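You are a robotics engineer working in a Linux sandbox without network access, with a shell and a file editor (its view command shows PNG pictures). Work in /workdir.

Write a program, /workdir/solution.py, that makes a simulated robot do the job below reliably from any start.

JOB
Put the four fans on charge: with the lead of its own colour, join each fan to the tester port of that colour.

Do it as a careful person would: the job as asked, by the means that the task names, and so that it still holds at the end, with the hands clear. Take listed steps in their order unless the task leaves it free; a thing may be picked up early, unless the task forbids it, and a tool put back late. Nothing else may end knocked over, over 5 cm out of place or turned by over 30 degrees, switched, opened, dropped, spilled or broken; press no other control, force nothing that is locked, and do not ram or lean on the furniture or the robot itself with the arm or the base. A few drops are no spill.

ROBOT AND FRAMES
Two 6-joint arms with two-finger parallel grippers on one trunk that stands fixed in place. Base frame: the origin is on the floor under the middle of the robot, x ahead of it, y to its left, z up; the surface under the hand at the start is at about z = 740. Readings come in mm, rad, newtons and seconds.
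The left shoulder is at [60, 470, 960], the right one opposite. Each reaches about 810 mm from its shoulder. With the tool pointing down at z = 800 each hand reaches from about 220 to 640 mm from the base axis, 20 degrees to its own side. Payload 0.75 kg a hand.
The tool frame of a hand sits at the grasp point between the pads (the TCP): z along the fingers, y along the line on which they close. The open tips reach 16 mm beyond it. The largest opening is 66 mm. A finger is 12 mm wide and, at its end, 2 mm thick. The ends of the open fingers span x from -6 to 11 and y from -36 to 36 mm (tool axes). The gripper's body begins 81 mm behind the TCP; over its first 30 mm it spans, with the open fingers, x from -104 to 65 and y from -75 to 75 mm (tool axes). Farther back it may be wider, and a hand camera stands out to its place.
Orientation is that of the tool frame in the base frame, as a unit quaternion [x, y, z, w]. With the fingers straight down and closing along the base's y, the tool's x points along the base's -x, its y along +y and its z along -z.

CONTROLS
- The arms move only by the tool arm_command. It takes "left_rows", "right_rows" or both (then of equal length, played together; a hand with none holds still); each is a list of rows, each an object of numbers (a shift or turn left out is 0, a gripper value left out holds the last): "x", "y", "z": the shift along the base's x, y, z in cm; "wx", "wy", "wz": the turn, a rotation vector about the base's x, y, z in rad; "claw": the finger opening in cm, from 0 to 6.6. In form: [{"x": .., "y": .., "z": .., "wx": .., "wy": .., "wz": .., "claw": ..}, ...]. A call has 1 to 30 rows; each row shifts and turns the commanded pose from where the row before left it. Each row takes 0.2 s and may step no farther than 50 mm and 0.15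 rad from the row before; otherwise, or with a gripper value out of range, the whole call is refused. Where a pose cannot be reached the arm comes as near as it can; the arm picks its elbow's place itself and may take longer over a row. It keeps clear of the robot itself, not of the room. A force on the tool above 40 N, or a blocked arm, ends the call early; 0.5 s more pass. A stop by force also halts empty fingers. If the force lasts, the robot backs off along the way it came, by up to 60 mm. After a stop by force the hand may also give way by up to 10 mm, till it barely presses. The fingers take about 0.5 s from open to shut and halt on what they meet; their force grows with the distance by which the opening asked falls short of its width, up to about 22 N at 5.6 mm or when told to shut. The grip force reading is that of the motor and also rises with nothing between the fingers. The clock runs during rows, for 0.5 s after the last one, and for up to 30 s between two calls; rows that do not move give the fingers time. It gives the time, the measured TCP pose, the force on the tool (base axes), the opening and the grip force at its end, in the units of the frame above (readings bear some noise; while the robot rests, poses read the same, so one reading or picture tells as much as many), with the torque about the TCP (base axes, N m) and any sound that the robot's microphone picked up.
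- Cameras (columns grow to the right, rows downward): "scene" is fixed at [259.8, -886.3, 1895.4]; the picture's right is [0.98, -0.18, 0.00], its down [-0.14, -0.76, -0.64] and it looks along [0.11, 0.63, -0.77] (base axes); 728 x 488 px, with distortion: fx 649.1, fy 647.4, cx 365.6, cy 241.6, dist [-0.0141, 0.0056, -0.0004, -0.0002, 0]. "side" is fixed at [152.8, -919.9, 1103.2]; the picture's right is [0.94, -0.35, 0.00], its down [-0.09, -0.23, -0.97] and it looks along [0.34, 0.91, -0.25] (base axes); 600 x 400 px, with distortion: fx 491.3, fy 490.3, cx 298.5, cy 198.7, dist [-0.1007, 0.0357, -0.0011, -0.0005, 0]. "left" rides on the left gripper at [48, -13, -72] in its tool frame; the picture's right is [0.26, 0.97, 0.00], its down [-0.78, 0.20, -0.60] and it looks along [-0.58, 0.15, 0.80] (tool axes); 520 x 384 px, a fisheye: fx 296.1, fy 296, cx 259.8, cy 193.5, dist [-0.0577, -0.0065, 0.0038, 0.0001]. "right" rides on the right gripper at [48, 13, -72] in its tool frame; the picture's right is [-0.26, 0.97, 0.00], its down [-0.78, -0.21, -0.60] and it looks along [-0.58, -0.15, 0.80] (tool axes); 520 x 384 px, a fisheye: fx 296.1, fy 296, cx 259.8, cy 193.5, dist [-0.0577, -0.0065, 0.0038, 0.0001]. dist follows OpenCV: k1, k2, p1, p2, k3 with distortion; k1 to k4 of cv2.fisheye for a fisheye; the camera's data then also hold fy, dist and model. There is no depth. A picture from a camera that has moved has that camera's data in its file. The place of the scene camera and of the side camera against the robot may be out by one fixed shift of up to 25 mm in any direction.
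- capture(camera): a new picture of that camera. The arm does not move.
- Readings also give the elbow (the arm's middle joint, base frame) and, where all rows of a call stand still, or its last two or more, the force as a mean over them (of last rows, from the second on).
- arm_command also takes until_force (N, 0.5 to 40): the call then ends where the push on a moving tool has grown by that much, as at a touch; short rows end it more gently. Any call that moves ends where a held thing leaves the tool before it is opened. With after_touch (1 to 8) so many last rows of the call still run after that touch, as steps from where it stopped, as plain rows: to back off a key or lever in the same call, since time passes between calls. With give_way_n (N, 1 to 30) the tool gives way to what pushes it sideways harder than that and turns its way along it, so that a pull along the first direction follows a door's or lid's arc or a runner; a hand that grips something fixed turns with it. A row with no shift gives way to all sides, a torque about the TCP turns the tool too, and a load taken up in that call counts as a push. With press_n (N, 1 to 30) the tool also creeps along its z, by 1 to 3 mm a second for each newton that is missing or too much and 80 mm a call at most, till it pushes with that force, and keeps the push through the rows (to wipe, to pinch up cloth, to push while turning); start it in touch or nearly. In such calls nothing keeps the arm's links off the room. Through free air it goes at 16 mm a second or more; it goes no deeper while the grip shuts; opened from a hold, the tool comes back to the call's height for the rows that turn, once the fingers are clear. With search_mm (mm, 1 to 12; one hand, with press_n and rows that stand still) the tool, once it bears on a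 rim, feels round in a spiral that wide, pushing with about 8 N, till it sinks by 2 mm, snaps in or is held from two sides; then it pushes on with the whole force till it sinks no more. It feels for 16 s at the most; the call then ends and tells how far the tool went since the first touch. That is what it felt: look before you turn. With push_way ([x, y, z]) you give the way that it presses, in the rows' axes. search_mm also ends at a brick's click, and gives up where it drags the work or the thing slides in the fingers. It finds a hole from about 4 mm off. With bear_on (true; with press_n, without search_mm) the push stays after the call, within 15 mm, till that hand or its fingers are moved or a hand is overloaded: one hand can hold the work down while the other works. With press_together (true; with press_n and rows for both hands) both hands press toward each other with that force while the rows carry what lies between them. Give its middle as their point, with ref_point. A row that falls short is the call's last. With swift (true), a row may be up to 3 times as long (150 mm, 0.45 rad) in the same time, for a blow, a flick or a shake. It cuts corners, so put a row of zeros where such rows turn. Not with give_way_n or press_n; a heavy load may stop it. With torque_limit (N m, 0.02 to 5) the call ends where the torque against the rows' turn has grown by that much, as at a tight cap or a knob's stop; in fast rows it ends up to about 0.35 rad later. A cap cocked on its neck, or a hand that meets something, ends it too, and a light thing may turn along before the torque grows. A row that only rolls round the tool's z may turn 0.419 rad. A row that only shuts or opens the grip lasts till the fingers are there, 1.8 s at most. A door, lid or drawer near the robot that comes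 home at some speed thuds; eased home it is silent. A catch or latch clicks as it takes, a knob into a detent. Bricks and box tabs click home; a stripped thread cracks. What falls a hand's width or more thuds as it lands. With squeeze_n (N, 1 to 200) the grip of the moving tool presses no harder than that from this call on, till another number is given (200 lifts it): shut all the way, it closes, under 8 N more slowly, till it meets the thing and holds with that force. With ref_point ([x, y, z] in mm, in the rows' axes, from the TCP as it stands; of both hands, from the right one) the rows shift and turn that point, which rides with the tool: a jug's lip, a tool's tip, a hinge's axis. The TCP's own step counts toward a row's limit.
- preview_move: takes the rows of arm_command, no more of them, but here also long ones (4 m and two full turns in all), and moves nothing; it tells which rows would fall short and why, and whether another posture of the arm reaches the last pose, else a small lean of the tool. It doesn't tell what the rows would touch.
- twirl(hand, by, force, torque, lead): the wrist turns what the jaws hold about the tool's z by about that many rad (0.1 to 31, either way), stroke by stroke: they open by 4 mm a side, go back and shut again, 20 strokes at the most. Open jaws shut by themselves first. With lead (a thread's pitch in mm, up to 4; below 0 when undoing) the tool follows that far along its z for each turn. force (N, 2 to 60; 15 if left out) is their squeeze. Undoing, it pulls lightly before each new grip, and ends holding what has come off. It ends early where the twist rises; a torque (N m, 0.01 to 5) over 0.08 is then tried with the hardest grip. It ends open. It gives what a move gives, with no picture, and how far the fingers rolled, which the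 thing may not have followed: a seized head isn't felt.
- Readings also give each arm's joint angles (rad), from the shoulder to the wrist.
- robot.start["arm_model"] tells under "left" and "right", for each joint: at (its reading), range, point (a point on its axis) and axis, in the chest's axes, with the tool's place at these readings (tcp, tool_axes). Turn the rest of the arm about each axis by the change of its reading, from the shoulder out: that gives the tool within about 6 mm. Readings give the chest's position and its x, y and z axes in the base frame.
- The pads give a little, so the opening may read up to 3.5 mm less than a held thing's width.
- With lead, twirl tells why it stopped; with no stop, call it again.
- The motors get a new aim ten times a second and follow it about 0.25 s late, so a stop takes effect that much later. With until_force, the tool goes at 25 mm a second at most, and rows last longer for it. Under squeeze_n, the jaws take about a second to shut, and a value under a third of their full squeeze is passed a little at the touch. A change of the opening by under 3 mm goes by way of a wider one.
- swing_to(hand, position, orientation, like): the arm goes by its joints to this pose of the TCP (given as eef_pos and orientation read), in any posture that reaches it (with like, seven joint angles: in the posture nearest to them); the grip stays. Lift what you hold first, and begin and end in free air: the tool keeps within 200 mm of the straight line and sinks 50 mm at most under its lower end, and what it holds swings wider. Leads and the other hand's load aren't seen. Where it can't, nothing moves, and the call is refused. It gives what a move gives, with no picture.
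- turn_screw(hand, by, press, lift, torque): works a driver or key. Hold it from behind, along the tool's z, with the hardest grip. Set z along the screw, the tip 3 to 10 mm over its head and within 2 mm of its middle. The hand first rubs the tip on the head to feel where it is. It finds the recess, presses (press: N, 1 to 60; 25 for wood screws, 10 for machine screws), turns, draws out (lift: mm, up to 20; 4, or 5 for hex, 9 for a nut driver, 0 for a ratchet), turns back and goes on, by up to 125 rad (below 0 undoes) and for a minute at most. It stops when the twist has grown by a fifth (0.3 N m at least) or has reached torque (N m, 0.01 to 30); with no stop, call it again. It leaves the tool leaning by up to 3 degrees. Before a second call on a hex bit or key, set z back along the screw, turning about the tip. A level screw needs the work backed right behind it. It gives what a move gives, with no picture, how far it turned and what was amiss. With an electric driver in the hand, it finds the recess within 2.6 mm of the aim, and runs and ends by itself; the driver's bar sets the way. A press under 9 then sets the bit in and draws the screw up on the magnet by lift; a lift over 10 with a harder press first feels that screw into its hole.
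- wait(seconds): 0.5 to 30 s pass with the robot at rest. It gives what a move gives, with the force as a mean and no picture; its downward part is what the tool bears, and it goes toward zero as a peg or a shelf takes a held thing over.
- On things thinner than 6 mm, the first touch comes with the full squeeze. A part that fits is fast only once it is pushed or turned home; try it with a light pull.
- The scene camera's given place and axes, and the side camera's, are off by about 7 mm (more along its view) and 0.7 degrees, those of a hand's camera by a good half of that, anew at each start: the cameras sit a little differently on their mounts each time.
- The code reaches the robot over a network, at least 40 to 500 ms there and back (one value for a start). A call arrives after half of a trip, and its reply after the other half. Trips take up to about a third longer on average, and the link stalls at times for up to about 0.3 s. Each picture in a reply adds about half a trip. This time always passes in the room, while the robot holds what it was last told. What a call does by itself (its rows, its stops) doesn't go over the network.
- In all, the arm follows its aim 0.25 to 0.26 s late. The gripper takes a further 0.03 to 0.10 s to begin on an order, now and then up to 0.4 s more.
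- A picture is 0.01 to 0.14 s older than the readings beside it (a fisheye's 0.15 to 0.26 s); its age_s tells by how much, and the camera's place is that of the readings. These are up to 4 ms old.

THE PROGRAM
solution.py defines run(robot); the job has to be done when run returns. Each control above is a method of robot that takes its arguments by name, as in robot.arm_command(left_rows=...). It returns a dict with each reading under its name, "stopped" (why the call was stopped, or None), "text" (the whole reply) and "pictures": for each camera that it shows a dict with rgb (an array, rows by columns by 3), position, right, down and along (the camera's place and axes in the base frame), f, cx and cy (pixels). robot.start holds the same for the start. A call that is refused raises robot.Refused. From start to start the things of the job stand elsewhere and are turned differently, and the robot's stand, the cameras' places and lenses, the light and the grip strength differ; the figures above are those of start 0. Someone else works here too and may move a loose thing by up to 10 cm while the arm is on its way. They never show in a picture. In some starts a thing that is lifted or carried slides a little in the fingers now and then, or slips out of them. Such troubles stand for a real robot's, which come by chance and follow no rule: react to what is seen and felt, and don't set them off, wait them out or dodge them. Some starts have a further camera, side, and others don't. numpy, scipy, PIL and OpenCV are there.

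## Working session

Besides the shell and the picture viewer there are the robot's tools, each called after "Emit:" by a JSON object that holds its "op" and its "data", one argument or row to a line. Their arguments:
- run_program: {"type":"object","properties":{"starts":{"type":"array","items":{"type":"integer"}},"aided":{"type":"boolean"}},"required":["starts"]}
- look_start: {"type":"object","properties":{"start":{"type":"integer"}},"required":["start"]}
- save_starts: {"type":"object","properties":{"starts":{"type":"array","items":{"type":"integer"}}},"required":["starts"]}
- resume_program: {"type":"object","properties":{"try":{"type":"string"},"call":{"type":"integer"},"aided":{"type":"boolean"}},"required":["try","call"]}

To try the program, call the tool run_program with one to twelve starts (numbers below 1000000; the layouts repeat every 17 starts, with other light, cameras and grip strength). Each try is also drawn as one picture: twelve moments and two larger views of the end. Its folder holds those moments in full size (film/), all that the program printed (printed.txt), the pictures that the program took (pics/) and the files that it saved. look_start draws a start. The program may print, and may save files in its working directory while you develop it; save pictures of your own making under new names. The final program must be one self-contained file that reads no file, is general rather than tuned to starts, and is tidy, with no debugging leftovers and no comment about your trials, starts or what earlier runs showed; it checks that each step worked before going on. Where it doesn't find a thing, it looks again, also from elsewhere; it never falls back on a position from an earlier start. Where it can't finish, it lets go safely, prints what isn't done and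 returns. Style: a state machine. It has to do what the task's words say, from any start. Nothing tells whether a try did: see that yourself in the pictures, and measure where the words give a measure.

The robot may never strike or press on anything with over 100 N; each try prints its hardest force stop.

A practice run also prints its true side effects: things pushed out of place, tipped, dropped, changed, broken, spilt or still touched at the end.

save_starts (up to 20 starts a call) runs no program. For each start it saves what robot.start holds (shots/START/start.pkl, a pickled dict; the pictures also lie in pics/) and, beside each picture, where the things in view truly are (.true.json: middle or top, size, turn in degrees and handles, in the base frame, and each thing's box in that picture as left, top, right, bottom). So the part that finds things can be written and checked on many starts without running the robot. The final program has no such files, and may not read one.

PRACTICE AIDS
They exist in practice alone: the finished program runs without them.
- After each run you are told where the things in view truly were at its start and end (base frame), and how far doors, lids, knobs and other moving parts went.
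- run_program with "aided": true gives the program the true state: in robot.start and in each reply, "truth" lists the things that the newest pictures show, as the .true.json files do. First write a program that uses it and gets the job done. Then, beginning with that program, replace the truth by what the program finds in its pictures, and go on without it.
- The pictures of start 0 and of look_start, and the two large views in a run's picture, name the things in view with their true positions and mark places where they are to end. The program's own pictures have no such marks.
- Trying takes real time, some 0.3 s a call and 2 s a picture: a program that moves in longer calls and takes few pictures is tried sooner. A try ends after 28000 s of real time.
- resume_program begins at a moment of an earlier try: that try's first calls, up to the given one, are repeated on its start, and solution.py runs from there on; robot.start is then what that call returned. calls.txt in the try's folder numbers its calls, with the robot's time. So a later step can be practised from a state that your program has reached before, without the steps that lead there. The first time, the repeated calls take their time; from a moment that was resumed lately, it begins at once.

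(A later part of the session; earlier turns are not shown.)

```bash
cd /workdir && cat src/i_job.py; cat dev/harness.py dev/brief.sh dev/crop.py dev/ed.py
```

```text
# ---------------------------------------------------------------- the state machine

MOST_SETBACKS = 12
NOSE_OFFSETS = [(0, 0, 0), (0, 0, 0), (0, 0, 1.3), (0, 0, -1.3)]
TOPPLING_ROLL = 0.65


class Job(Worker):
    """Each state is a method that does one step, checks it and gives the next state."""

    def __init__(self, robot):
        super().__init__(robot)
        self.order = [(colour, kind) for kind in PLUGS for colour in HUES]
        self.setbacks, self.misses, self.topples = Counter(), Counter(), Counter()
        self.key = self.plug = self.grip = self.purpose = None
        self.inspected = False

    def setback(self, weight, state=None):
        """Count a setback against the plug in hand, and go on with a state or choose afresh."""
        self.setbacks[self.key] += weight
        return state or self.choose

    def prepare(self):
        for arm in self.arms.values():
            self.clear_start(arm)
        for arm in self.arms.values():
            if not any(self.calibrate(arm) for _ in range(2)):
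                print("The %s hand's camera did not find the tester." % arm.side)
                return self.finish
            self.park(arm)
        if set(self.fan_colours) != set(HUES):
            print("The colours of the fans did not show.")
            return self.finish
        return self.survey

    def survey(self):
        """Find the leads. The wide plugs go first, inner leads before outer; then the narrow ones, topmost first."""
        self.map = TableMap(self.room)
        self.search(self.order, 12)
        ys = {plug.colour: plug.pose[1, 3] for plug in self.map.plugs}
        colours = sorted(HUES, key=lambda colour: (ys.get(colour, 0) < 0, abs(ys.get(colour, np.inf))))
        self.order = [(colour, "wide") for colour in colours] + [(colour, "narrow") for colour in colours[::-1]]
        return self.choose

    def plugs_left(self):
        return [key for key in self.order if key not in self.room.seated and self.setbacks[key] < MOST_SETBACKS]

    def lying_in_front(self):
        """The narrow plugs that lie where leads will arch over them."""
        plugs = filter(None, (self.sighting(*key) for key in self.plugs_left() if key[1] == "narrow"))
        return [plug[:2] for plug in plugs if under_arches(plug.pose[:3, 3])]

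    def choose(self):
        left = self.plugs_left()
        if any("pop" in arm.heard for arm in self.arms.values()) or not (left or self.inspected):
            return self.inspect
        if not left:
            return self.finish
        self.inspected = False
        if all(kind == "narrow" for _, kind in left):
            self.search(left, 5)
        in_front = self.lying_in_front()
        self.key = min(left, key=lambda key: (key[1] == "narrow", self.setbacks[key] // 6, key not in in_front))
        return self.find

    def find(self):
        """Look for the plug, and for the other end of its lead, by which it can be drawn out if it is hidden."""
        colour, kind = self.key
        ends = [(colour, end) for end in (kind, OTHER_END[kind]) if (colour, end) not in self.room.seated]
        self.search(ends[:1], 14)
        self.search(ends[1:], 3)
        self.plug = next(filter(None, (self.sighting(*end) for end in ends)), None)
        return self.approach if self.plug else self.setback(3)

    def sighting(self, colour, kind):
        plug = self.map.find(colour, kind)
        return plug and plug._replace(kind=kind)

    def plan(self, plug):
        """The purpose and the grip: plug it in, else lay it elsewhere, else drag it into the open."""
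        opening = PLUGS[plug.kind].width + (12 if lies_flat(plug) else 20)
        if self.misses[plug[:2]] < 2 and not self.map.hems_in(plug, opening):
            in_front = self.lying_in_front()
            must_wait = plug[:2] != self.key or self.key in in_front and len(in_front) > 1
            grip = lies_flat(plug) and not must_wait and self.plugging_grip(plug)
            if grip and not self.map.hems_in(plug, grip.opening):
                return self.deliver, grip
            grip = self.any_grip(plug, opening)
            if grip:
                return self.relocate, grip
        return self.free, self.any_grip(plug, 0)

    def approach(self):
        """Hover over the plug with shut fingers and look at it closely. Someone may have moved it meanwhile."""
        expected = self.plug
        if self.setbacks[self.key] >= MOST_SETBACKS:
            return self.choose
        self.purpose, self.grip = self.plan(expected)
        if self.grip is None:
            self.misses[expected[:2]] = 0
            self.plug = self.sighting(expected.colour, OTHER_END[expected.kind])
            if self.plug and expected[:2] == self.key:
                return self.approach
            self.map.forget(lambda plug: plug.colour == expected.colour)
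            return self.setback(3)
        if not self.travel(self.grip.arm, hover_over(self.grip.pose), opening=0):
            return self.setback(1)
        self.map.forget(lambda plug: gap_between(plug.pose, expected.pose) < 9)
        view = self.look(self.grip.arm)
        self.plug = self.sighting(*expected[:2]) or shows_plug(view, expected) and expected
        if not self.plug:
            return self.setback(0.5)
        if not self.adjust_grip(expected):
            return self.setback(0.5, self.approach)
        return self.free if self.purpose == self.free else self.pick

    def adjust_grip(self, expected):
        """Fit the planned grip to the plug as it now shows. Tells whether that plan still serves."""
        purposes = [self.deliver, self.relocate, self.free]
        harder = purposes.index(self.plan(self.plug)[0]) - purposes.index(self.purpose)
        if harder > 0 or harder < 0 and expected.distance > self.map.SURE_DISTANCE:
            return False
        now, before = footprint(self.plug.pose), footprint(expected.pose)
        leeway = 1 + self.setbacks[self.key] / 3
        if gap_between(now, before) > 14 * leeway or abs(wrap(yaw_of(now) - yaw_of(before))) > 0.2 * leeway:
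            return False
        pose = shifted(now @ inverse(before) @ self.grip.pose, (level_of(self.plug) - level_of(expected)) * Z)
        self.grip = self.grip._replace(pose=pose)
        return self.room.room_at(self.grip.arm, pose, self.grip.opening) > 1

    def free(self):
        self.misses[self.plug[:2]] = 0
        return self.setback(0.5 if self.drag(self.grip, self.plug) else 2)

    def pick(self):
        arm = self.grip.arm
        plug = self.straddle(self.grip, self.plug)
        if plug is None or not self.grasp(arm, plug):
            self.let_go(arm, self.grip.opening)
            self.map.forget(lambda other: other.colour == self.plug.colour)
            self.misses[self.plug[:2]] += 1
            return self.setback(1)
        mate = self.sighting(plug.colour, OTHER_END[plug.kind])
        if not (self.room.anchor_of(plug) or mate and (self.plugging_grip(mate) or self.any_grip(mate, 26))):
            self.draw_out(arm)
        if not self.still_holds(arm):
            return self.setback(0.5)
        return self.purpose if self.holds_by_sides(arm) else self.relocate

    def relocate(self):
        """Lay the plug where it can be taken afresh. One that stood on its side is let go tilted, so that it topples."""
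        arm, tilt = self.grip.arm, 0.0
        if arm.opening + SQUEEZE < PLUGS[arm.held.kind].height + 1.4:
            self.topples[self.key] += 1
            tilt = TOPPLING_ROLL * (-1) ** self.topples[self.key]
        for pose in (self.handy_place(self.grip, self.plug, tilt), self.grip.pose, self.grip.pose):
            if pose is not None and self.still_holds(arm):
                self.lay_down(arm, pose)
        if self.still_holds(arm):
            self.let_go(arm, LAYING_OPENING)
        return self.setback(0.5)

    def deliver(self):
        arm = self.grip.arm
        arrived = self.bring_to_socket(arm)
        if not self.still_holds(arm):
            return self.setback(0.5)
        return self.insert if arrived else self.setback(1, self.relocate)

    def insert(self):
        arm = self.grip.arm
        for offset in NOSE_OFFSETS:
            view = arm.look()
            self.track(arm, view)
            if not self.holds_well(arm, view):
                break
            mouth = self.line_up(arm, offset)
            if mouth is not None and self.push_home(arm, mouth):
                self.leave_in_socket(arm)
                return self.choose
            if self.still_holds(arm):
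                self.back_off(arm)
            if not self.still_holds(arm):
                return self.setback(0.5)
        return self.setback(1, self.relocate)

    def inspect(self):
        """See that each plug is still in its socket. One that has come out is left to do again."""
        for arm in self.arms.values():
            arm.heard.clear()
        for key in self.empty_sockets():
            self.map.hints[key] = self.room.seated.pop(key).pose[:3, 3] * (0, 1, 0) - 50 * X
            self.setbacks[key] += 1
        self.inspected = True
        return self.choose

    def finish(self):
        for arm in self.arms.values():
            if self.room:
                self.park(arm)
        for colour, kind in self.order:
            if not self.room or (colour, kind) not in self.room.seated:
                print("Not done: the %s plug of the %s lead is not in its socket." % (kind, colour))
        return None


def run(robot):
    state = Job(robot).prepare
    while state:
        state = state()
"""dev runner: logs states, calls and pictures; pickles the job at every state."""
import sys;sys.path.insert(0,'/workdir/dev')
import lib
from lib import *
import os,time,traceback,copy
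def P(p):
    e=Rotation.from_matrix(p[:3,:3]).as_euler('ZYX',degrees=True);return '%s ypr%s'%(p[:3,3].round(1),e.round(1))
def PP(p): return 'None' if p is None else '%s%s %s s%.2f d%d'%(p.colour[0],p.kind[0],P(p.pose),p.score,p.distance)
class Link:
    def __init__(s,robot,n0=0): s.r=robot;s.start=robot.start;s.Refused=robot.Refused;s.n=n0;s.last=robot.start;s.pic=None
    def __getattr__(s,n):
        if n.startswith('__'): raise AttributeError(n)
        def f(**k):
            r=getattr(s.r,n)(**k);s.n+=1
            if 'clock' in r:s.last=r
            if n=='capture':s.pic=r
            if r.get('stopped') or r.get('heard') or 'out of reach' in r.get('text',''):
                print('   !call',s.n,'stopped',r.get('stopped'),'heard',r.get('heard'),'reach' if 'out of reach' in r['text'] else '')
            return r
        return f
VIEWS=[];STATE=['']
def flush():
    os.makedirs('dbg',exist_ok=True);os.makedirs('views',exist_ok=True)
    while VIEWS:
        v=VIEWS.pop(0);im=bgr(v,2)
        if hasattr(v,'edges'):overlay(v,v.edges,v.pose,v.fit,2,im)
        if hasattr(v,'fan'):overlay(v,v.fan[0],v.fan[2],v.fan[1],2,im)
        if v.tag=='pick' and v.last:v.plug=v.last[0]
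        del v.last
        for p in getattr(v,'found',[])+([v.plug] if hasattr(v,'plug') else []):draw_plug(im,v,p,2)
        if hasattr(v,'held'):draw_plug(im,v,v.held,2,v.mount)
        cv2.imwrite('dbg/%04d_%s.jpg'%(v.n,v.tag),im,[1,85])
        pickle.dump({k:x for k,x in v.__dict__.items() if k not in('image','hsv','usable','edges','fan')}|{'usable':np.packbits(v.usable)},open('views/%04d_%s.pkl'%(v.n,v.tag),'wb'))
def wrap_(cls,name,after=None,before=None):
    f=getattr(cls,name)
    def g(*a,**k):
        if before:before(*a,**k)
        r=f(*a,**k)
        if after:after(r,*a,**k)
        return r
    g.__name__=name;setattr(cls,name,g)
def instrument():
    def looked(v,arm):
        flush();v.n=arm.robot.n;v.tag=STATE[0];v.mount=arm.mount;v.side=arm.side;v.pic=arm.robot.pic['pictures'][arm.side];v.white=arm.white;v.held0=arm.held;v.opening=arm.opening;v.truth=arm.robot.pic.get('truth');v.found=[];v.last=[];VIEWS.append(v)
    wrap_(Arm,'look',looked)
    f=lib.find_plugs
    def fp(view,*a,**k):
        r=f(view,*a,**k);view.__dict__.setdefault('found',[]).extend(r);return r
    lib.find_plugs=fp
    L={}
    def hook(name,after):
        f=getattr(lib,name)
        def g(*a,**k):
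            r=f(*a,**k);after(r,*a,**k);return r
        setattr(lib,name,g)
    hook('fit_edges',lambda r,v,e,pc,*a:L.update(edges=e,fit=r,pc=pc))
    hook('fit_plug',lambda r,v,*a:v.last.__setitem__(slice(None),[r]))
    hook('fit_held_plug',lambda r,v,*a:setattr(v,'held',r))
    hook('shows_plug',lambda r,v,p:(r is not True or STATE[0]!='inspect') and print('  shows',v.n,p[:2],r))
    wrap_(Surveyor,'track',lambda r,s,arm,v,*a:v.__dict__.update(edges=L['edges'],fit=L['fit']))
    wrap_(Surveyor,'fan_shift',lambda r,s,arm,v,c:setattr(v,'fan',(L['edges'],L['fit'],L['pc'](L['fit'].step))))
    wrap_(TableMap,'note',lambda r,m,v,*a:print('  look',v.n,'eye',v.pose[:3,3].round(),' | '.join('%s%s %d,%d,%d s%.2f%s'%(p.colour[0],p.kind[0],*p.pose[:2,3],np.degrees(yaw_of(p.pose)),p.score,' TILT'*(not lies_flat(p))+' TOP'*bool(level_of(p))) for p in getattr(v,'found',[]))))
    wrap_(Worker,'look_at',before=lambda s,spot:print('  look_at',spot[:2]))
    wrap_(Surveyor,'go',lambda r,s,arm,goal,*a:(not r or gap_between(goal,arm.pose)>8) and print('  go',arm.side,r,'goal',carry(goal,TIP).round(),'miss',step_to(goal,arm.pose)[:3].round(),'q',arm.angles))
    wrap_(Surveyor,'track',lambda r,s,arm,v,*a:(not r or STATE[0]!='prepare') and print('  track',v.n,r,v.fit.matched.sum(),v.fit.seen.sum(),v.fit.step[:3]))
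    wrap_(Surveyor,'fan_shift',lambda r,s,arm,v,c:print('  fan',r,v.fan[1].matched.sum(),v.fan[1].seen.sum()))
    wrap_(Worker,'straddle',lambda r,s,g,p:print('  straddle','blind' if r is p else PP(r),'tip',g.arm.tip,'rel',None if r is None else carry(inverse(footprint(r.pose)),g.arm.tip),'F',g.arm.force))
    wrap_(Worker,'grasp',lambda r,s,arm,p:print('  grasp',r,'w',arm.opening,arm.held and P(CARRIER@arm.held.pose)))
    wrap_(Worker,'holds_well',lambda r,s,arm,v:print('  held',v.n,r,P(CARRIER@v.held.pose),'s%.2f'%v.held.score,'w',arm.opening))
    M=[None];F=open('follow.txt','w',buffering=1);Q=[0]
    def fb(arm,path,*a,**k):Q[0]=np.array(path[-2]) if len(path)>1 else arm.angles
    wrap_(Arm,'follow',lambda r,arm,path,*a,**k:r and not k.get('touching') and print(arm.sign,*np.r_[Q[0],path[-1],arm.aim,arm.angles].round(5),k.get('stride',40),k.get('rest',0),file=F),fb)
    def ph(s,arm,mouth):M[0]=mouth
    def done(r,s,arm,mouth):M[0]=None;print('  push_home',r,'held',arm.held[:2])
    wrap_(Worker,'push_home',done,ph)
    def st(tag):return lambda r,arm,pt,*a,**k:M[0] is not None and print('   ',tag,(carry(arm.pose,pt)-M[0]).round(1),'F',arm.force,'w',arm.opening)
    wrap_(Arm,'creep',st('creep'));wrap_(Arm,'push',st('push'))
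    wrap_(Worker,'handy_place',lambda r,s,g,p,t:print('  handy',t,None if r is None else P(r@g.arm.held.pose)))
    wrap_(Worker,'draw_out',lambda r,s,a:print('  draw_out',r,a.tip))
    wrap_(Worker,'drag',lambda r,s,g,p:print('  drag',r,'from',p.pose[:2,3],'to',g.arm.tip))
def dump(job,name):
    link=job.robot;job.robot=None
    for a in job.arms.values():a.robot=None;a.reply={k:v for k,v in a.reply.items() if k!='pictures'}
    pur=job.purpose;job.purpose=pur and pur.__name__
    pickle.dump((job,name),open('ck/%04d.pkl'%link.n,'wb'))
    job.robot=link;job.purpose=pur
    for a in job.arms.values():a.robot=link
def main(robot,resume=None,limit=400,hook=None):
    out=sys.stdout;sys.stdout=open('out.txt','w',buffering=1);os.makedirs('ck',exist_ok=True);instrument();cv2.setNumThreads(1)
    if resume:
        d,n=resume;link=Link(robot,n);job,name=pickle.load(open(glob.glob('/workdir/runs/%03d_start%d'%d if isinstance(d,tuple) else '/workdir/runs/%03d_*'%d)[0]+'/ck/%04d.pkl'%n,'rb'))
        job.robot=link;job.purpose=job.purpose and getattr(job,job.purpose)
        for a in job.arms.values():a.robot=link
        state=getattr(job,name)
    else:
        link=Link(robot);job=Job(link);state=job.prepare
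    try:
        for i in range(limit):
            if hook:state=hook(job,state)
            if not state:break
            name=STATE[0]=state.__name__;dump(job,name);t=time.process_time()
            print('== %s call %d t=%.0f'%(name,link.n,link.last['clock']),job.key,'sb %.1f'%job.setbacks[job.key],
                  ('%s %s %s c%.1f'%(PP(job.plug),job.purpose.__name__,job.grip.arm.side,job.grip.cost) if name in('pick','free') else PP(job.plug) if name=='approach' else ''))
            state=state()
            if time.process_time()-t>6:print('  cpu %.1f'%(time.process_time()-t))
    except Exception:
        traceback.print_exc(file=sys.stdout);out.write(traceback.format_exc()[-400:])
    flush();n=len(job.room.seated) if job.room else -1
    print('END seated',n,'calls',link.n,'t',link.last['clock'],dict(job.setbacks));out.write('seated %d t=%.0f sb=%.1f\n'%(n,link.last['clock'],sum(job.setbacks.values())))
#!/bin/bash
# brief.sh run-pattern : compact log
for d in /workdir/runs/$1*; do echo "#### $(basename $d)"; python3 - "$d/out.txt" ${2:-0} ${3:-99999} <<'P'
import re,sys
lo,hi=int(sys.argv[2]),int(sys.argv[3]);call=0;line=''
def num(s): return [round(float(x)) for x in re.findall(r'-?\d+\.?\d*(?:e[-+]\d+)?',s)]
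def out(s):
    global line
    if lo<=call<=hi: line+=s
for l in open(sys.argv[1]):
    m=re.match(r"== (\w+) call (\d+) t=\d+ (\(.*?\)|None) sb ([\d.]+)(.*)",l)
    if m:
        st,call,key,sb,r=m.groups();call=int(call);key=''.join(w[0] for w in re.findall(r'\w+',key))
        if st=='find': out('\n%d %s(%s)'%(call,key,sb))
        elif st in('approach',):
            n=num(r);out(' A%d[%s %d,%d,%d y%d%s]'%(call,r[1:3],*n[:4],' p%d r%d'%(n[4],n[5]) if max(map(abs,n[4:6]))>12 else '') if len(n)>5 else ' A')
        elif st in('pick','free'):
            n=num(r);w=r.split();out(' %s%d[%d,%d,%d y%d%s %s %s %s]'%(st,call,*n[:4],' p%d r%d'%(n[4],n[5]) if max(map(abs,n[4:6]))>12 else '',w[-5],w[-3][:3],w[-2][0]))
        elif st in('inspect','finish','relocate'): out(' %s%d'%(st,call))
        continue
    l=l.strip()
    if l.startswith('straddle None'): out(' NOSTRADDLE')
    elif l.startswith('straddle blind'): out(' blind')
    elif l.startswith('grasp'): w=l.split();out(' g%s%s'%('' if w[1]=='True' else 'FAIL',w[3]))
    elif l.startswith('held') and 'False' in l: n=num(l);out(' BADHOLD%d[%d,%d p%d]'%(n[0],n[1],n[3],n[5]))
    elif l.startswith('push_home'): out(' IN' if 'True' in l else ' MISS')
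    elif l.startswith('handy'): n=num(l);out(' handy%s[%s]'%(' tilt' if not l.startswith('handy 0.0') else '','%d,%d y%d'%(n[1],n[2],n[4]) if len(n)>4 else None))
    elif l.startswith('!call'):
        if 'heard snap' not in l: out(' !%d:%s'%(num(l)[0],'STOP' if 'stopped None' not in l else 'reach' if 'reach' in l else l.split('heard ')[1].strip()))
    elif l.startswith('go') : out(' go%s%s'%('FAIL' if 'False' in l else 'miss',num(l)[:3] if 'False' in l else num(l)[3:6]))
    elif l.startswith('drag'): out(' drag%s%s'%('' if 'True' in l else 'FAIL',num(l)[2:4]))
    elif l.startswith('draw_out'): out(' draw_out'+('' if 'True' in l else 'FAIL'))
    elif l.startswith('shows'): out(' shows:'+''.join(w[0] for w in re.findall(r"'(\w+)'",l))+l.split()[-1][0])
    elif l.startswith('track') and 'False' in l: out(' NOTRACK')
    elif l.startswith('look '): out('.')
    elif l.startswith(('END','Traceback','Not done','File')) or 'Error' in l: line+='\n'+l[:200]
print(line.strip())
P
done
import sys,glob,cv2;sys.path.insert(0,'/workdir')
from tools_montage import montage
# crop.py run cols scale x0 y0 x1 y1 calls...
d=glob.glob('/workdir/runs/%s*'%sys.argv[1])[0];cols=int(sys.argv[2]);sc=float(sys.argv[3]);x0,y0,x1,y1=map(int,sys.argv[4:8])
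fs=[glob.glob('%s/dbg/%04d_*'%(d,int(n)))[0] for n in sys.argv[8:]]
montage([cv2.imread(f)[y0:y1,x0:x1] for f in fs],'/workdir/v/m.png',cols,sc,labels=[f.split('/')[-1][:-4] for f in fs])
import re
def sub(f,a,b):
    f='/workdir/src/'+f if '/' not in f else f
    s=open(f).read();assert s.count(a)==1,(f,s.count(a),a);open(f,'w').write(s.replace(a,b))
def put(f,name,new):
    """replace def/class `name` (top level or method) by new text"""
    f='/workdir/src/'+f if '/' not in f else f
    s=open(f).read();m=list(re.finditer(r'^( *)(def|class) %s\b'%name,s,re.M));assert len(m)==1,(f,name,len(m));m=m[0];ind=len(m.group(1))
    e=re.compile(r'\n+(?= {0,%d}[^ \n)\]])'%ind).search(s,m.end());end=e.start() if e else len(s.rstrip('\n'))
    tail=s[end:]
    if not new.strip():tail=tail.lstrip('\n')
    open(f,'w').write(s[:m.start()]+new.strip('\n')+tail)
```

```bash
cd /workdir && ls runs | tail -12; ls runs/028_start56; dev/brief.sh 028_start56; dev/brief.sh 028_start60; dev/brief.sh 028_start51;  dev/brief.sh 028_start54
```

```text
027_start39
027_start41
027_start43
027_start47
028_start51
028_start52
028_start53
028_start54
028_start55
028_start56
028_start58
028_start60
calls.txt
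ck
dbg
film
film.png
follow.txt
out.txt
pics
printed.txt
solution.py
views
#### 028_start56
......
41 gw(0.0) A41[gw -62,172,6 y3]. pick44[-61,170,4 y3 s1.00 del l] g14.9 IN
67 pw(0.0) A67[pw -47,338,4 y-7]. pick69[-47,336,4 y-6 s1.00 del l] g14.7 IN
92 yw(0.0) A92[yw 161,-224,2 y-26]. pick95[159,-226,3 y-26 s0.97 rel r] blind g15.1 relocate102 handy[144,-349 y-31]
108 yw(0.5). A110[yw 144,-351,3 y-32]. pick112[144,-352,5 y-32 s1.00 del r] g15.2 IN
147 bw(0.0) A147[bw 74,-354,5 y22]. pick149[76,-353,3 y23 s0.97 del r] g14.9 BADHOLD159[-6,4 p0] relocate159 handy[-12,-404 y31]
166 bw(1.5). A168[bw -12,-403,6 y20]. pick170[-10,-402,5 y20 s0.97 del r] g15.0 IN...
202 gn(0.0) A202[gn -29,119,4 y26].
205 gn(3.0) A205[gn -30,119,4 y27].
207 bn(0.0) A207[bn -59,-315,4 y-37]. pick210[-58,-315,4 y-37 s1.00 del r] g11.9 IN
232 yn(0.0) A232[yn -12,-294,3 y-52]. pick234[-15,-292,3 y-51 s1.00 del r] g11.8 IN
257 pn(0.0) A257[pn -65,240,5 y62]. pick260[-65,240,4 y62 s1.00 del l] g11.9 IN
282 gn(6.0) A282[gn -30,119,4 y27].
284 gn(9.0) A284[gn -31,119,4 y27] inspect284 shows:gwT shows:pwT shows:ywT shows:bwT finish289
Not done: the narrow plug of the green lead is not in its socket.
END seated 7 calls 290 t 478.1 {('yellow', 'wide'): 0.5, ('blue', 'wide'): 1.5, ('green', 'narrow'): 12}
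#### 028_start60
goFAIL[-100, -60, 150]......
41 gw(0.0) A41[gw -49,176,4 y-10]. pick43[-51,174,4 y-10 s1.00 del l] g14.9 IN
66 pw(0.0) A66[pw 109,411,5 y-14]. pick68[110,411,5 y-14 s0.94 del l] g15.0 IN
92 yw(0.0) A92[yw 19,-300,4 y15]. A95[yw 8,-248,4 y16]. pick97[8,-250,4 y16 s1.00 del r] g14.9 IN
119 bw(0.0) A119[bw -77,-399,4 y36]. pick121[-76,-394,5 y37 s0.94 rel r] g14.8 relocate128 handy[-130,-75 y45]
134 bw(0.5). A137[bw -130,-75,4 y63]. pick139[-129,-75,4 y63 s1.00 del l] g14.9 IN..
168 gn(0.0) A168[gn -50,121,4 y14]. pick170[-52,119,4 y14 s1.00 del l] gFAIL4.6..
188 gn(1.0) A188[gn -21,122,4 y1]. pick190[-20,122,4 y0 s0.70 del l] !191:STOP NOSTRADDLE !192:pop inspect193 shows:gwF shows:pwT shows:gwF shows:gwF shows:ywT shows:bwT
202 gw(1.0)..... A213[gn -20,116,4 y-1]. free215[-20,116,4 y0 s0.63 fre l] !217:STOP dragFAIL[-28, 111]
218 gw(3.0).. A222[gn -20,110,4 y3]. pick224[-20,110,4 y2 s0.59 rel l] blind gFAIL0.0
232 gw(4.0). A234[gw -20,160,4 y37]. A236[gw -27,159,8 y-148]. A239[gw -21,161,6 y29]. free242[-18,161,4 y33 s0.67 fre l] drag[-100, 201]
246 gw(5.5). A248[gw -71,188,5 y64]. pick250[-70,188,5 y63 s0.83 del l] g15.2 IN.
275 gn(2.0) A275[gn -22,131,4 y5].
277 gn(5.0) A277[gn -23,132,4 y5].
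279 bn(0.0) A279[bn -89,-339,4 y-61]. pick282[-90,-340,3 y-62 s0.94 del r] g11.7 IN
305 yn(0.0) A305[yn 20,-292,3 y-16]. pick307[17,-292,2 y-16 s0.96 rel r] g11.7 relocate314 handy[-80,-200 y-45].
322 yn(0.5) A322[yn -80,-199,3 y-40]. pick324[-82,-200,9 y-43 s1.00 rel r] g12.1 relocate331 handy[-130,-225 y-68].
339 yn(1.0) A339[yn -127,-223,7 y-67 p-5 r77]. pick341[-128,-226,1 y-68 s0.73 rel r] g11.8 relocate348 handy[-130,-224 y-68].
356 yn(1.5) A356[yn -129,-220,11 y-66 p0 r-55]. pick358[-129,-222,2 y-66 s1.00 rel r] g11.8 relocate365 handy[-130,-224 y-68].
373 yn(2.0) A373[yn -128,-221,7 y-68 p-6 r79]. pick375[-128,-223,2 y-68 s0.68 rel r] g11.7 relocate382 handy[-130,-225 y-68].
390 yn(2.5) A390[yn -127,-222,7 y-68 p-4 r78]. pick392[-128,-224,2 y-68 s0.66 rel r] g11.6 relocate399 handy[-130,-224 y-68].
407 yn(3.0) A407[yn -127,-221,7 y-67 p-6 r78]. pick409[-128,-222,4 y-67 s0.77 rel r] g11.6 relocate416 handy[-130,-225 y-68].
424 yn(3.5) A424[yn -126,-222,7 y-67 p-6 r78]. pick426[-127,-223,4 y-67 s0.74 rel r] g11.7 relocate433 handy[-130,-225 y-68].
441 yn(4.0) A441[yn -127,-222,7 y-68 p-5 r77]. pick443[-128,-224,2 y-68 s0.70 rel r] g11.7 relocate450 handy[-130,-224 y-68].
458 yn(4.5) A458[yn -126,-221,7 y-66 p-3 r79]. pick460[-127,-223,2 y-67 s0.68 rel r] g11.9 relocate467 handy[-130,-225 y-68].
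475 yn(5.0) A475[yn -128,-222,7 y-67 p-3 r78]. pick477[-128,-223,4 y-67 s0.80 rel r] g11.7 relocate484 handy[-130,-224 y-68].
492 yn(5.5) A492[yn -127,-222,7 y-67 p-4 r78]. pick494[-128,-224,2 y-68 s0.71 rel r] g11.8 relocate501 handy[-131,-223 y-68].
509 pn(0.0) A509[pn 12,287,5 y36]. pick512[10,285,3 y36 s0.91 del l] g11.9 IN
534 yn(6.0) A534[yn -128,-220,7 y-67 p-3 r78]. pick537[-129,-222,2 y-67 s0.97 rel r] g11.9 relocate544 handy[-129,-228 y-68].
552 yn(6.5) A552[yn -128,-223,11 y-66 p-2 r-55]. pick554[-128,-225,2 y-67 s1.00 rel r] g11.9 relocate561 handy[-130,-225 y-68].
569 yn(7.0) A569[yn -127,-221,7 y-67 p-5 r78]. pick571[-128,-223,3 y-66 s0.71 rel r] g11.6 relocate578 handy[-130,-224 y-68].
586 yn(7.5) A586[yn -127,-221,7 y-67 p-5 r78]. pick588[-128,-223,2 y-67 s0.73 rel r] g11.5 relocate595 handy[-130,-224 y-68].
603 yn(8.0) A603[yn -127,-221,7 y-67 p-5 r78]. pick605[-128,-223,3 y-67 s0.77 rel r] g11.9 relocate612 handy[-130,-224 y-68].
620 yn(8.5) A620[yn -127,-221,7 y-67 p-6 r78]. pick622[-128,-223,2 y-67 s0.68 rel r] g12.1 relocate629 handy[-130,-224 y-68].
637 yn(9.0) A637[yn -127,-222,3 y-65]. pick639[-128,-224,2 y-66 s0.97 rel r] g11.7 relocate646 handy[-130,-225 y-68].
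654 yn(9.5) A654[yn -127,-223,7 y-67 p-4 r77]. pick656[-127,-226,0 y-67 s0.78 rel r] g11.6 relocate663 handy[-130,-224 y-68].
671 yn(10.0) A671[yn -128,-220,7 y-67 p-4 r78]. pick673[-128,-222,2 y-68 s0.73 rel r] g11.7 relocate680 handy[-130,-224 y-68].
688 yn(10.5) A688[yn -127,-221,7 y-67 p-3 r77]. pick690[-128,-224,1 y-67 s0.79 rel r] g11.9 relocate697 handy[-130,-225 y-68].
705 yn(11.0) A705[yn -127,-222,7 y-67 p-5 r78]. pick707[-128,-222,4 y-66 s0.74 rel r] g12.2 relocate714 handy[-129,-226 y-68].
722 yn(11.5) A722[yn -126,-222,7 y-67 p-5 r78]. pick724[-127,-224,4 y-66 s0.77 rel r] g11.7 relocate731 handy[-130,-225 y-68]
737 gn(8.0) A737[gn -26,132,4 y171]..
742 gn(11.0) A742[gn -21,130,4 y5] inspect742 shows:pwT shows:gwT shows:ywT shows:bwT finish747
Not done: the narrow plug of the yellow lead is not in its socket.
Not done: the narrow plug of the green lead is not in its socket.
END seated 6 calls 748 t 1441.9 {('yellow', 'wide'): 0.5, ('blue', 'wide'): 0.5, ('green', 'narrow'): 14, ('green', 'wide'): 5.5, ('yellow', 'narrow'): 12.0}
#### 028_start51
.....
41 gw(0.0) A41[gw 51,326,4 y34]. pick44[54,326,3 y33 s1.00 del l] g15.0 IN
67 pw(0.0) A67[pw -27,419,4 y3]. pick69[-26,419,3 y4 s1.00 del l] g15.3 IN
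92 yw(0.0) A92[yw -92,-152,5 y38]. pick95[-90,-150,3 y38 s1.00 del r] g15.0 IN
118 bw(0.0) A118[bw 166,-394,4 y-28]. pick120[168,-394,3 y-27 s0.89 del r] g14.8 IN.....
155 yn(0.0) A155[yn -60,-188,3 y22]. pick157[-58,-187,3 y20 s1.00 del r] g11.6 MISS MISS IN
207 bn(0.0) A207[bn 6,-281,3 y-36]. pick209[-5,-274,3 y-38 s0.94 del r] g11.9 IN
233 pn(0.0) A233[pn -78,249,5 y66]. pick236[-77,249,3 y66 s1.00 del l] g11.7 IN
259 gn(0.0) A259[gn 6,249,4 y76]. shows:gnN.
263 gn(0.5) A263[gn 6,249,4 y75]. shows:gnN.
267 gn(1.0) A267[gn 7,249,3 y76]. shows:gnN.
271 gn(1.5) A271[gn 7,249,3 y76]. shows:gnN.
275 gn(2.0) A275[gn 6,249,4 y76]. shows:gnN.
279 gn(2.5) A279[gn 6,248,3 y75]. shows:gnN.
283 gn(3.0) A283[gn 6,249,4 y75]. pick285[6,247,5 y74 s0.47 rel l] g12.0 relocate292 handy[-54,302 y68].
300 gn(3.5) A300[gn -53,273,4 y92]. pick302[-53,272,4 y93 s1.00 del l] g12.0 !310:STOP goFAIL[-14, 53, 126].
314 gn(4.0) A314[gn -62,237,3 y102]. A317[gn -62,238,5 y102]. pick319[-63,233,8 y101 s0.85 del l] g11.8 MISS BADHOLD340[14,8 p9] relocate340 handy[-126,287 y74].
348 gn(6.0) A348[gn -132,252,7 y72 p2 r100]. pick350[-133,247,16 y72 p10 r90 s0.76 rel l] blind g7.5 relocate357 handy tilt[-7,478 y-112].
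365 gn(6.5) A365[gn 22,478,7 y136 p4 r91]. pick367[22,477,9 y137 p-2 r91 s0.80 rel l] g7.4 relocate374 handy tilt[-52,474 y-90].
382 gn(7.0) A382[gn -56,475,6 y101 p0 r92]. pick384[-56,474,9 y100 p1 r91 s0.80 rel l] g7.5 relocate391 handy tilt[-8,475 y-112] gomiss[8, 3, 6].
399 gn(7.5) A399[gn -19,466,6 y84 p2 r94]. pick401[-18,465,8 y84 p-2 r92 s0.80 rel l] g7.4 relocate408 handy tilt[46,472 y-112].
416 gn(8.0) A416[gn 40,475,7 y81 p1 r96]. pick418[40,474,9 y81 p1 r92 s0.76 rel l] g7.5 relocate425 handy tilt[-33,475 y-112].
433 gn(8.5) A433[gn -45,468,6 y82 p1 r94]. pick435[-44,467,9 y83 p-2 r93 s0.80 rel l] g7.3 relocate442 handy tilt[21,471 y-112].
450 gn(9.0) A450[gn 12,474,11 y82 p-3 r67]. pick452[13,474,9 y81 p-2 r93 s0.80 rel l] g7.3 relocate459 handy tilt[-59,473 y-112].
467 gn(9.5) A467[gn -69,469,6 y86 p1 r95]. pick469[-69,468,9 y86 p0 r93 s0.80 rel l] g7.7 relocate476 handy tilt[-152,473 y-90].
484 gn(10.0) A484[gn -157,476,6 y102 p0 r95]. pick486[-156,474,10 y103 p0 r92 s0.80 rel l] g7.5 relocate493 handy tilt[-83,473 y-90] gomiss[7, 6, 4].
505 gn(10.5) A505[gn -76,485,5 y166]. A508[gn -73,482,10 y161 p16 r-2]. pick510[-78,484,6 y162 s1.00 rel l] g11.7 relocate523 handy[-155,476 y90].
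531 gn(11.5) A531[gn -157,480,5 y160]. pick533[-160,480,6 y160 s0.74 del l] gFAIL14.2 inspect541 shows:gwF shows:pwT shows:gwF shows:gwF shows:ywT shows:bwT
550 gw(1.0)...... A563[gn -156,480,3 y157]. pick566[-157,479,6 y157 p4 r35 s0.80 rel l] gFAIL14.0
574 gw(2.0)... A581[gw -5,116,4 y-31]. free583[-8,136,4 y-23 s0.46 fre l] !584:pop drag[-102, 144] inspect587 shows:pwT shows:ywT shows:bwT
592 gw(2.5)... A599[gw -9,148,4 y-52] gomiss[9, 0, 2]. A601[gw -156,484,11 y168 p12 r46]. shows:gwT pick604[-156,484,11 y168 p12 r46 s0.56 rel l] blind g7.3 draw_out relocate613 handy tilt[-153,398 y-168]
619 gw(3.5)... A625[gw -89,564,6 y-140]. pick628[-88,562,5 y-140 s1.00 del l] g15.0 IN inspect652 shows:pwT shows:gwT shows:ywT shows:bwT finish657
Not done: the narrow plug of the green lead is not in its socket.
END seated 7 calls 658 t 1379.4 {('green', 'narrow'): 12.5, ('green', 'wide'): 3.5}
#### 028_start54
.....
39 gw(0.0) A39[gw 172,206,4 y-24]. pick41[171,207,4 y-23 s1.00 rel l] g14.7 draw_out relocate50 handy[119,300 y-8]
56 gw(0.5)... A62[gw 122,321,4 y-42]. pick64[124,320,4 y-41 s1.00 del l] g14.8 draw_out IN
89 pw(0.0). A91[pw 55,441,4 y-32]. pick93[57,439,4 y-33 s1.00 del l] g14.8 IN
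117 yw(0.0) A117[yw 40,-250,4 y-12]. shows:ywN
120 yw(0.5). A122[yw 40,-250,4 y-12]. shows:ywN
124 yw(1.0). A126[yw 40,-249,4 y-11]. free128[38,-250,4 y-12 s0.44 fre r] drag[38, -335]
132 yw(1.5). A134[yw 39,-257,3 y-15]. pick136[40,-256,2 y-16 s0.94 rel r] g14.9 relocate143 handy[-55,-224 y14]
149 yw(2.0). A151[yw -51,-225,3 y12]. pick153[-50,-224,4 y12 s1.00 del r] g15.2 IN
182 bw(0.0) A182[bw 102,-395,4 y-35]. pick184[102,-395,4 y-35 s0.89 del r] g14.9 IN.....
218 bn(0.0) A218[bn 9,-330,5 y-37]. pick221[10,-329,3 y-37 s1.00 del r] g11.9 IN.
247 yn(0.0) A247[yn -74,-253,7 y-40 p-14 r73]. A250[yn -74,-253,3 y-37]. pick252[-73,-253,3 y-37 s1.00 del r] g12.0 IN
282 pn(0.0) A282[pn -21,331,4 y49]. pick285[-20,332,4 y48 s1.00 del l] g12.0 IN
308 gn(0.0) A308[gn -90,311,4 y109]. A310[gn -88,268,6 y136]. A312[gn -88,266,12 y133 p26 r-3]. pick314[-92,271,6 y134 s0.85 rel l] NOSTRADDLE.
336 gn(2.0) A336[gn -89,271,5 y138]. A338[gn -89,269,9 y135 p19 r-2]. pick340[-92,271,6 y134 s0.96 rel l] g11.9 relocate359 handy[-155,299 y90].
367 gn(3.0) A367[gn -172,301,5 y74]. A369[gn -172,301,6 y74 p1 r42]. pick371[-172,299,9 y75 s0.84 rel l] gFAIL14.1.
381 gn(4.5) A381[gn -169,299,3 y76]. free383[-170,296,10 y76 s0.82 fre l] !386:STOP dragFAIL[-163, 291].
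389 gn(6.5) A389[gn -182,294,5 y83]. pick391[-181,291,10 y83 s0.74 del l] gFAIL14.0.
401 gn(7.5) A401[gn -177,297,3 y91]. pick403[-177,294,9 y91 s0.79 del l] gFAIL14.1.
419 gn(8.5) A419[gn -176,294,3 y88]. free421[-177,291,10 y88 s0.76 fre l] !423:STOP dragFAIL[-177, 285].
426 gn(10.5) A426[gn -174,293,4 y88]. pick428[-175,289,10 y88 s0.76 del l] gFAIL13.6.
438 gn(11.5) A438[gn -173,292,5 y88]. pick440[-173,288,9 y88 s0.79 del l] gFAIL13.9 inspect448 shows:gwT shows:pwT shows:ywT shows:bwT finish453
Not done: the narrow plug of the green lead is not in its socket.
END seated 7 calls 454 t 820.8 {('green', 'wide'): 0.5, ('yellow', 'wide'): 2.0, ('yellow', 'narrow'): 0.5, ('green', 'narrow'): 12.5}
```

View /workdir/runs/028_start56/film.png

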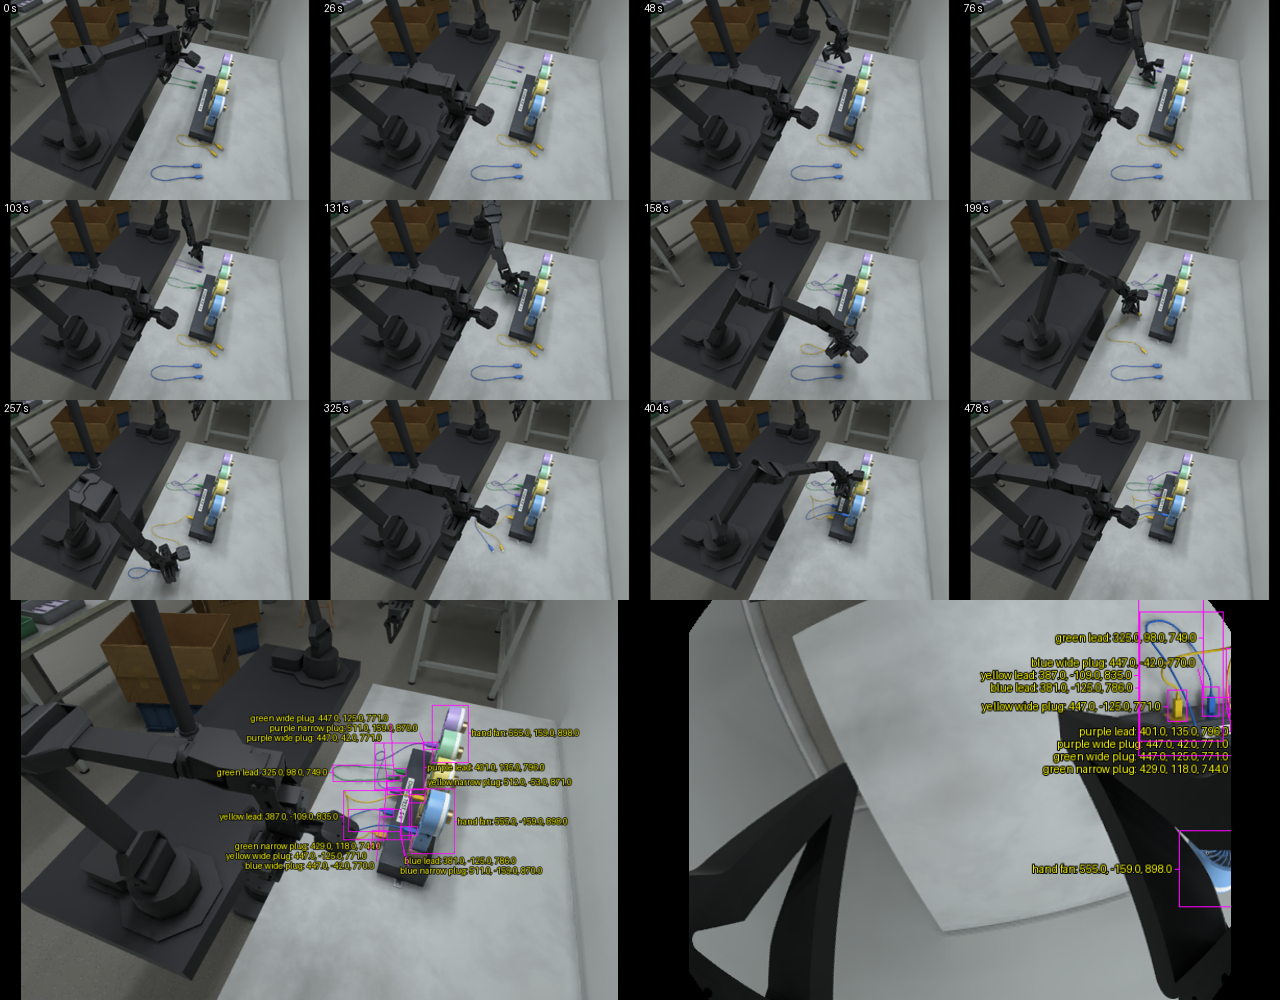

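View /workdir/runs/028_start51/film.png

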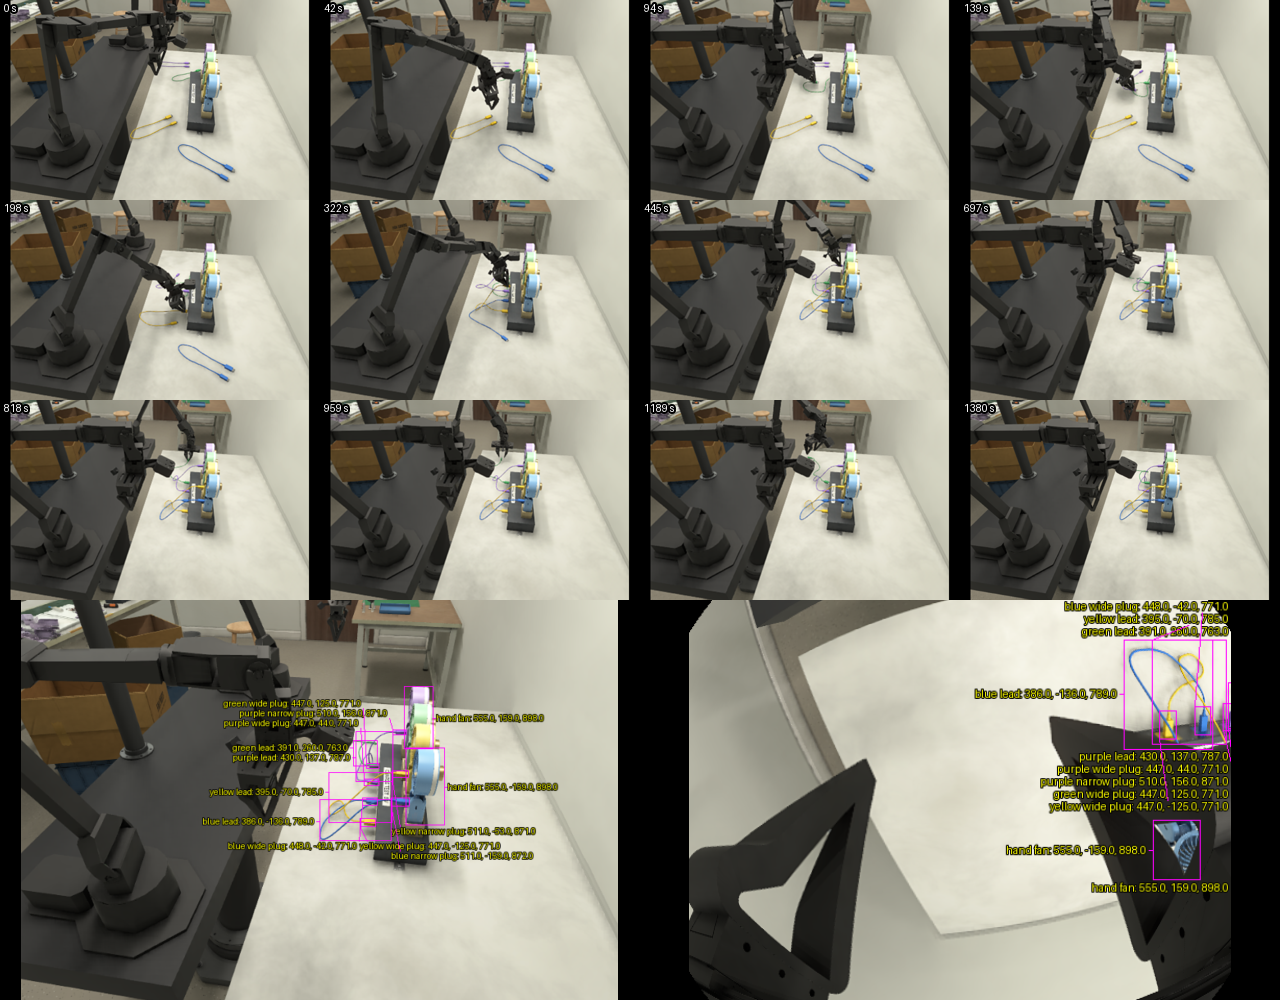

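```bash
cd /workdir && sed -n '305,313p' runs/028_start51/calls.txt | cut -c1-300; grep -n -A14 "pick call 302" runs/028_start51/out.txt | cut -c1-220; ls runs/028_start51/dbg | sed -n '38,75p' | tr '\n' ' '; for s in 52 53 55 58; do dev/brief.sh 028_start$s | grep -E "^[0-9]+ .n|###" | cut -c1-200; done
```

```text
305 601.0 s arm_command
306 602.4 s arm_command
307 602.6 s capture
308 604.4 s arm_command
309 606.0 s arm_command
310 609.8 s arm_command
311 611.2 s arm_command
312 612.8 s arm_command
313 618.3 s arm_command
263:== pick call 302 t=596 ('green', 'narrow') sb 3.5 gn [-52.6 271.8   3.8] ypr[92.7  0.2  0. ] s1.00 d121 deliver left c1.5
264-  straddle gn [-52.3 272.1   4. ] ypr[92.7 -0.1  0.9] s1.00 d93 tip [-54.05 273.05   0.95] rel [0.99 1.66 0.95] F [ 2.4 -0.7 -1.4]
265-  grasp True w 12.0 [-1.4  0.   4.3] ypr[ 0.   0.8 -0.3]
266-== deliver call 309 t=606 ('green', 'narrow') sb 3.5 
267-   !call 310 stopped stopped in row 10 (left hand): the held thing left the tool; the commanded pose is now the measured one heard None 
268-  go left False goal [-14.  53. 126.] miss [  32. -192.  -44.] q [ 0.78  0.47  1.44 -0.45  1.55  2.31]
269-== choose call 312 t=613 ('green', 'narrow') sb 4.0 
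270-  look_at [-50. 245.]
271-  look 314 eye [-162.  284.  227.] gn -61,236,102 s0.90
272-== find call 314 t=618 ('green', 'narrow') sb 4.0 
273-== approach call 314 t=618 ('green', 'narrow') sb 4.0 gn [-61.5 236.7   3.2] ypr[102.4  -0.   -0.1] s0.90 d250
274-  look 317 eye [-51. 216. 136.] gn -62,237,102 s0.73
275-== approach call 317 t=628 ('green', 'narrow') sb 4.5 gn [-62.3 237.9   4.6] ypr[102.2   0.    0. ] s0.73 d133
276-  look 319 eye [-67. 152.  92.] gn -62,233,101 s0.85
277-== pick call 319 t=632 ('green', 'narrow') sb 4.5 gn [-62.7 233.    7.6] ypr[101.3   0.9  -1.2] s0.85 d116 deliver left c2.5
0166_insert.jpg 0169_insert.jpg 0179_insert.jpg 0182_insert.jpg 0192_insert.jpg 0195_insert.jpg 0209_approach.jpg 0214_pick.jpg 0218_insert.jpg 0221_insert.jpg 0236_approach.jpg 0241_pick.jpg 0245_insert.jpg 0248_insert.jpg 0261_approach.jpg 0263_choose.jpg 0265_approach.jpg 0267_choose.jpg 0269_approach.jpg 0271_choose.jpg 0273_approach.jpg 0275_choose.jpg 0277_approach.jpg 0279_choose.jpg 0281_approach.jpg 0283_choose.jpg 0285_approach.jpg 0290_pick.jpg 0300_choose.jpg 0302_approach.jpg 0307_pick.jpg 0314_choose.jpg 0317_approach.jpg 0319_approach.jpg 0324_pick.jpg 0328_insert.jpg 0331_insert.jpg 0340_insert.jpg #### 028_start52
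242 yn(0.0) A242[yn -90,-204,2 y-18]. pick245[-88,-204,2 y-18 s1.00 del r] g11.7 IN
269 bn(0.0) A269[bn 12,-318,5 y-45]. shows:bnF.
273 bn(0.5) A273[bn -16,-278,3 y-44]. pick275[-15,-280,3 y-45 s1.00 del r] g11.8 IN
298 gn(0.0) A298[gn -83,444,5 y108]. pick301[-82,445,4 y107 s1.00 del l] g11.8 IN
324 pn(0.0) A324[pn -91,242,5 y81]. pick326[-90,242,4 y79 s0.79 del l] g11.6 BADHOLD338[5,2 p-17] IN inspect360 shows:pwT shows:gwT shows:ywT shows:bwT finish365
#### 028_start53
154 bn(0.0) A154[bn 14,-325,4 y-48]. pick157[14,-326,3 y-46 s0.91 del r] g11.9 IN
180 yn(0.0) A180[yn -25,-252,4 y-9]. pick182[-24,-253,2 y-10 s1.00 del r] g11.8 IN
205 pn(0.0) A205[pn -14,342,5 y59]. pick208[-14,342,4 y59 s0.91 del l] g11.8 IN
231 gn(0.0) A231[gn -125,451,4 y65]. pick233[-124,452,4 y65 s0.97 del l] g11.7 IN inspect257 shows:gwT shows:pwT shows:ywT shows:bwT finish262
#### 028_start55
164 bn(0.0) A164[bn -28,-347,6 y-48]. pick166[-29,-346,3 y-48 s0.94 del r] g11.8 IN
189 yn(0.0) A189[yn -49,-306,7 y-37 p2 r77]. A191[yn -48,-306,2 y-37]. pick193[-48,-306,4 y-37 s1.00 del r] g11.8 IN
216 pn(0.0) A216[pn 20,300,7 y53 p-2 r104]. pick219[18,301,14 y52 p2 r97 s0.72 rel l] g7.6 relocate226 handy tilt[41,400 y-135].
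234 pn(0.5) A234[pn 54,392,4 y56]. pick236[55,392,4 y57 s0.94 del l] g11.7 IN
259 gn(0.0) A259[gn 27,269,4 y57]. pick261[28,269,5 y57 s0.78 rel l] g11.7 relocate268 handy[-55,300 y68].
276 gn(0.5) A276[gn -51,271,4 y92]. pick278[-52,271,4 y92 s1.00 del l] g11.7 IN inspect301 shows:gwT shows:pwT shows:ywT shows:bwT finish306
#### 028_start58
271 bn(0.0) A271[bn -23,-233,3 y-64]. pick274[-24,-232,5 y-64 s0.52 rel r] g11.9 relocate281 handy[-55,-300 y-82].
289 yn(0.0) A289[yn -25,-233,4 y-27]. pick292[-23,-232,3 y-26 s0.76 del l] g11.5 IN
315 bn(0.5) A315[bn -53,-279,2 y-98]. pick318[-54,-277,6 y-96 s0.79 del r] g11.6 IN
341 pn(0.0) A341[pn -68,261,5 y66]. pick344[-68,261,4 y66 s1.00 del l] g11.6 IN
367 gn(0.0) A367[gn 10,242,4 y62]. pick369[10,242,5 y61 s0.47 rel l] g11.9 relocate376 handy[-30,324 y82].
384 gn(0.5) A384[gn -33,325,5 y81]. pick386[-32,326,4 y81 s0.88 del l] g11.9 IN inspect411 shows:gwT shows:pwT shows:ywT shows:bwT finish415
```

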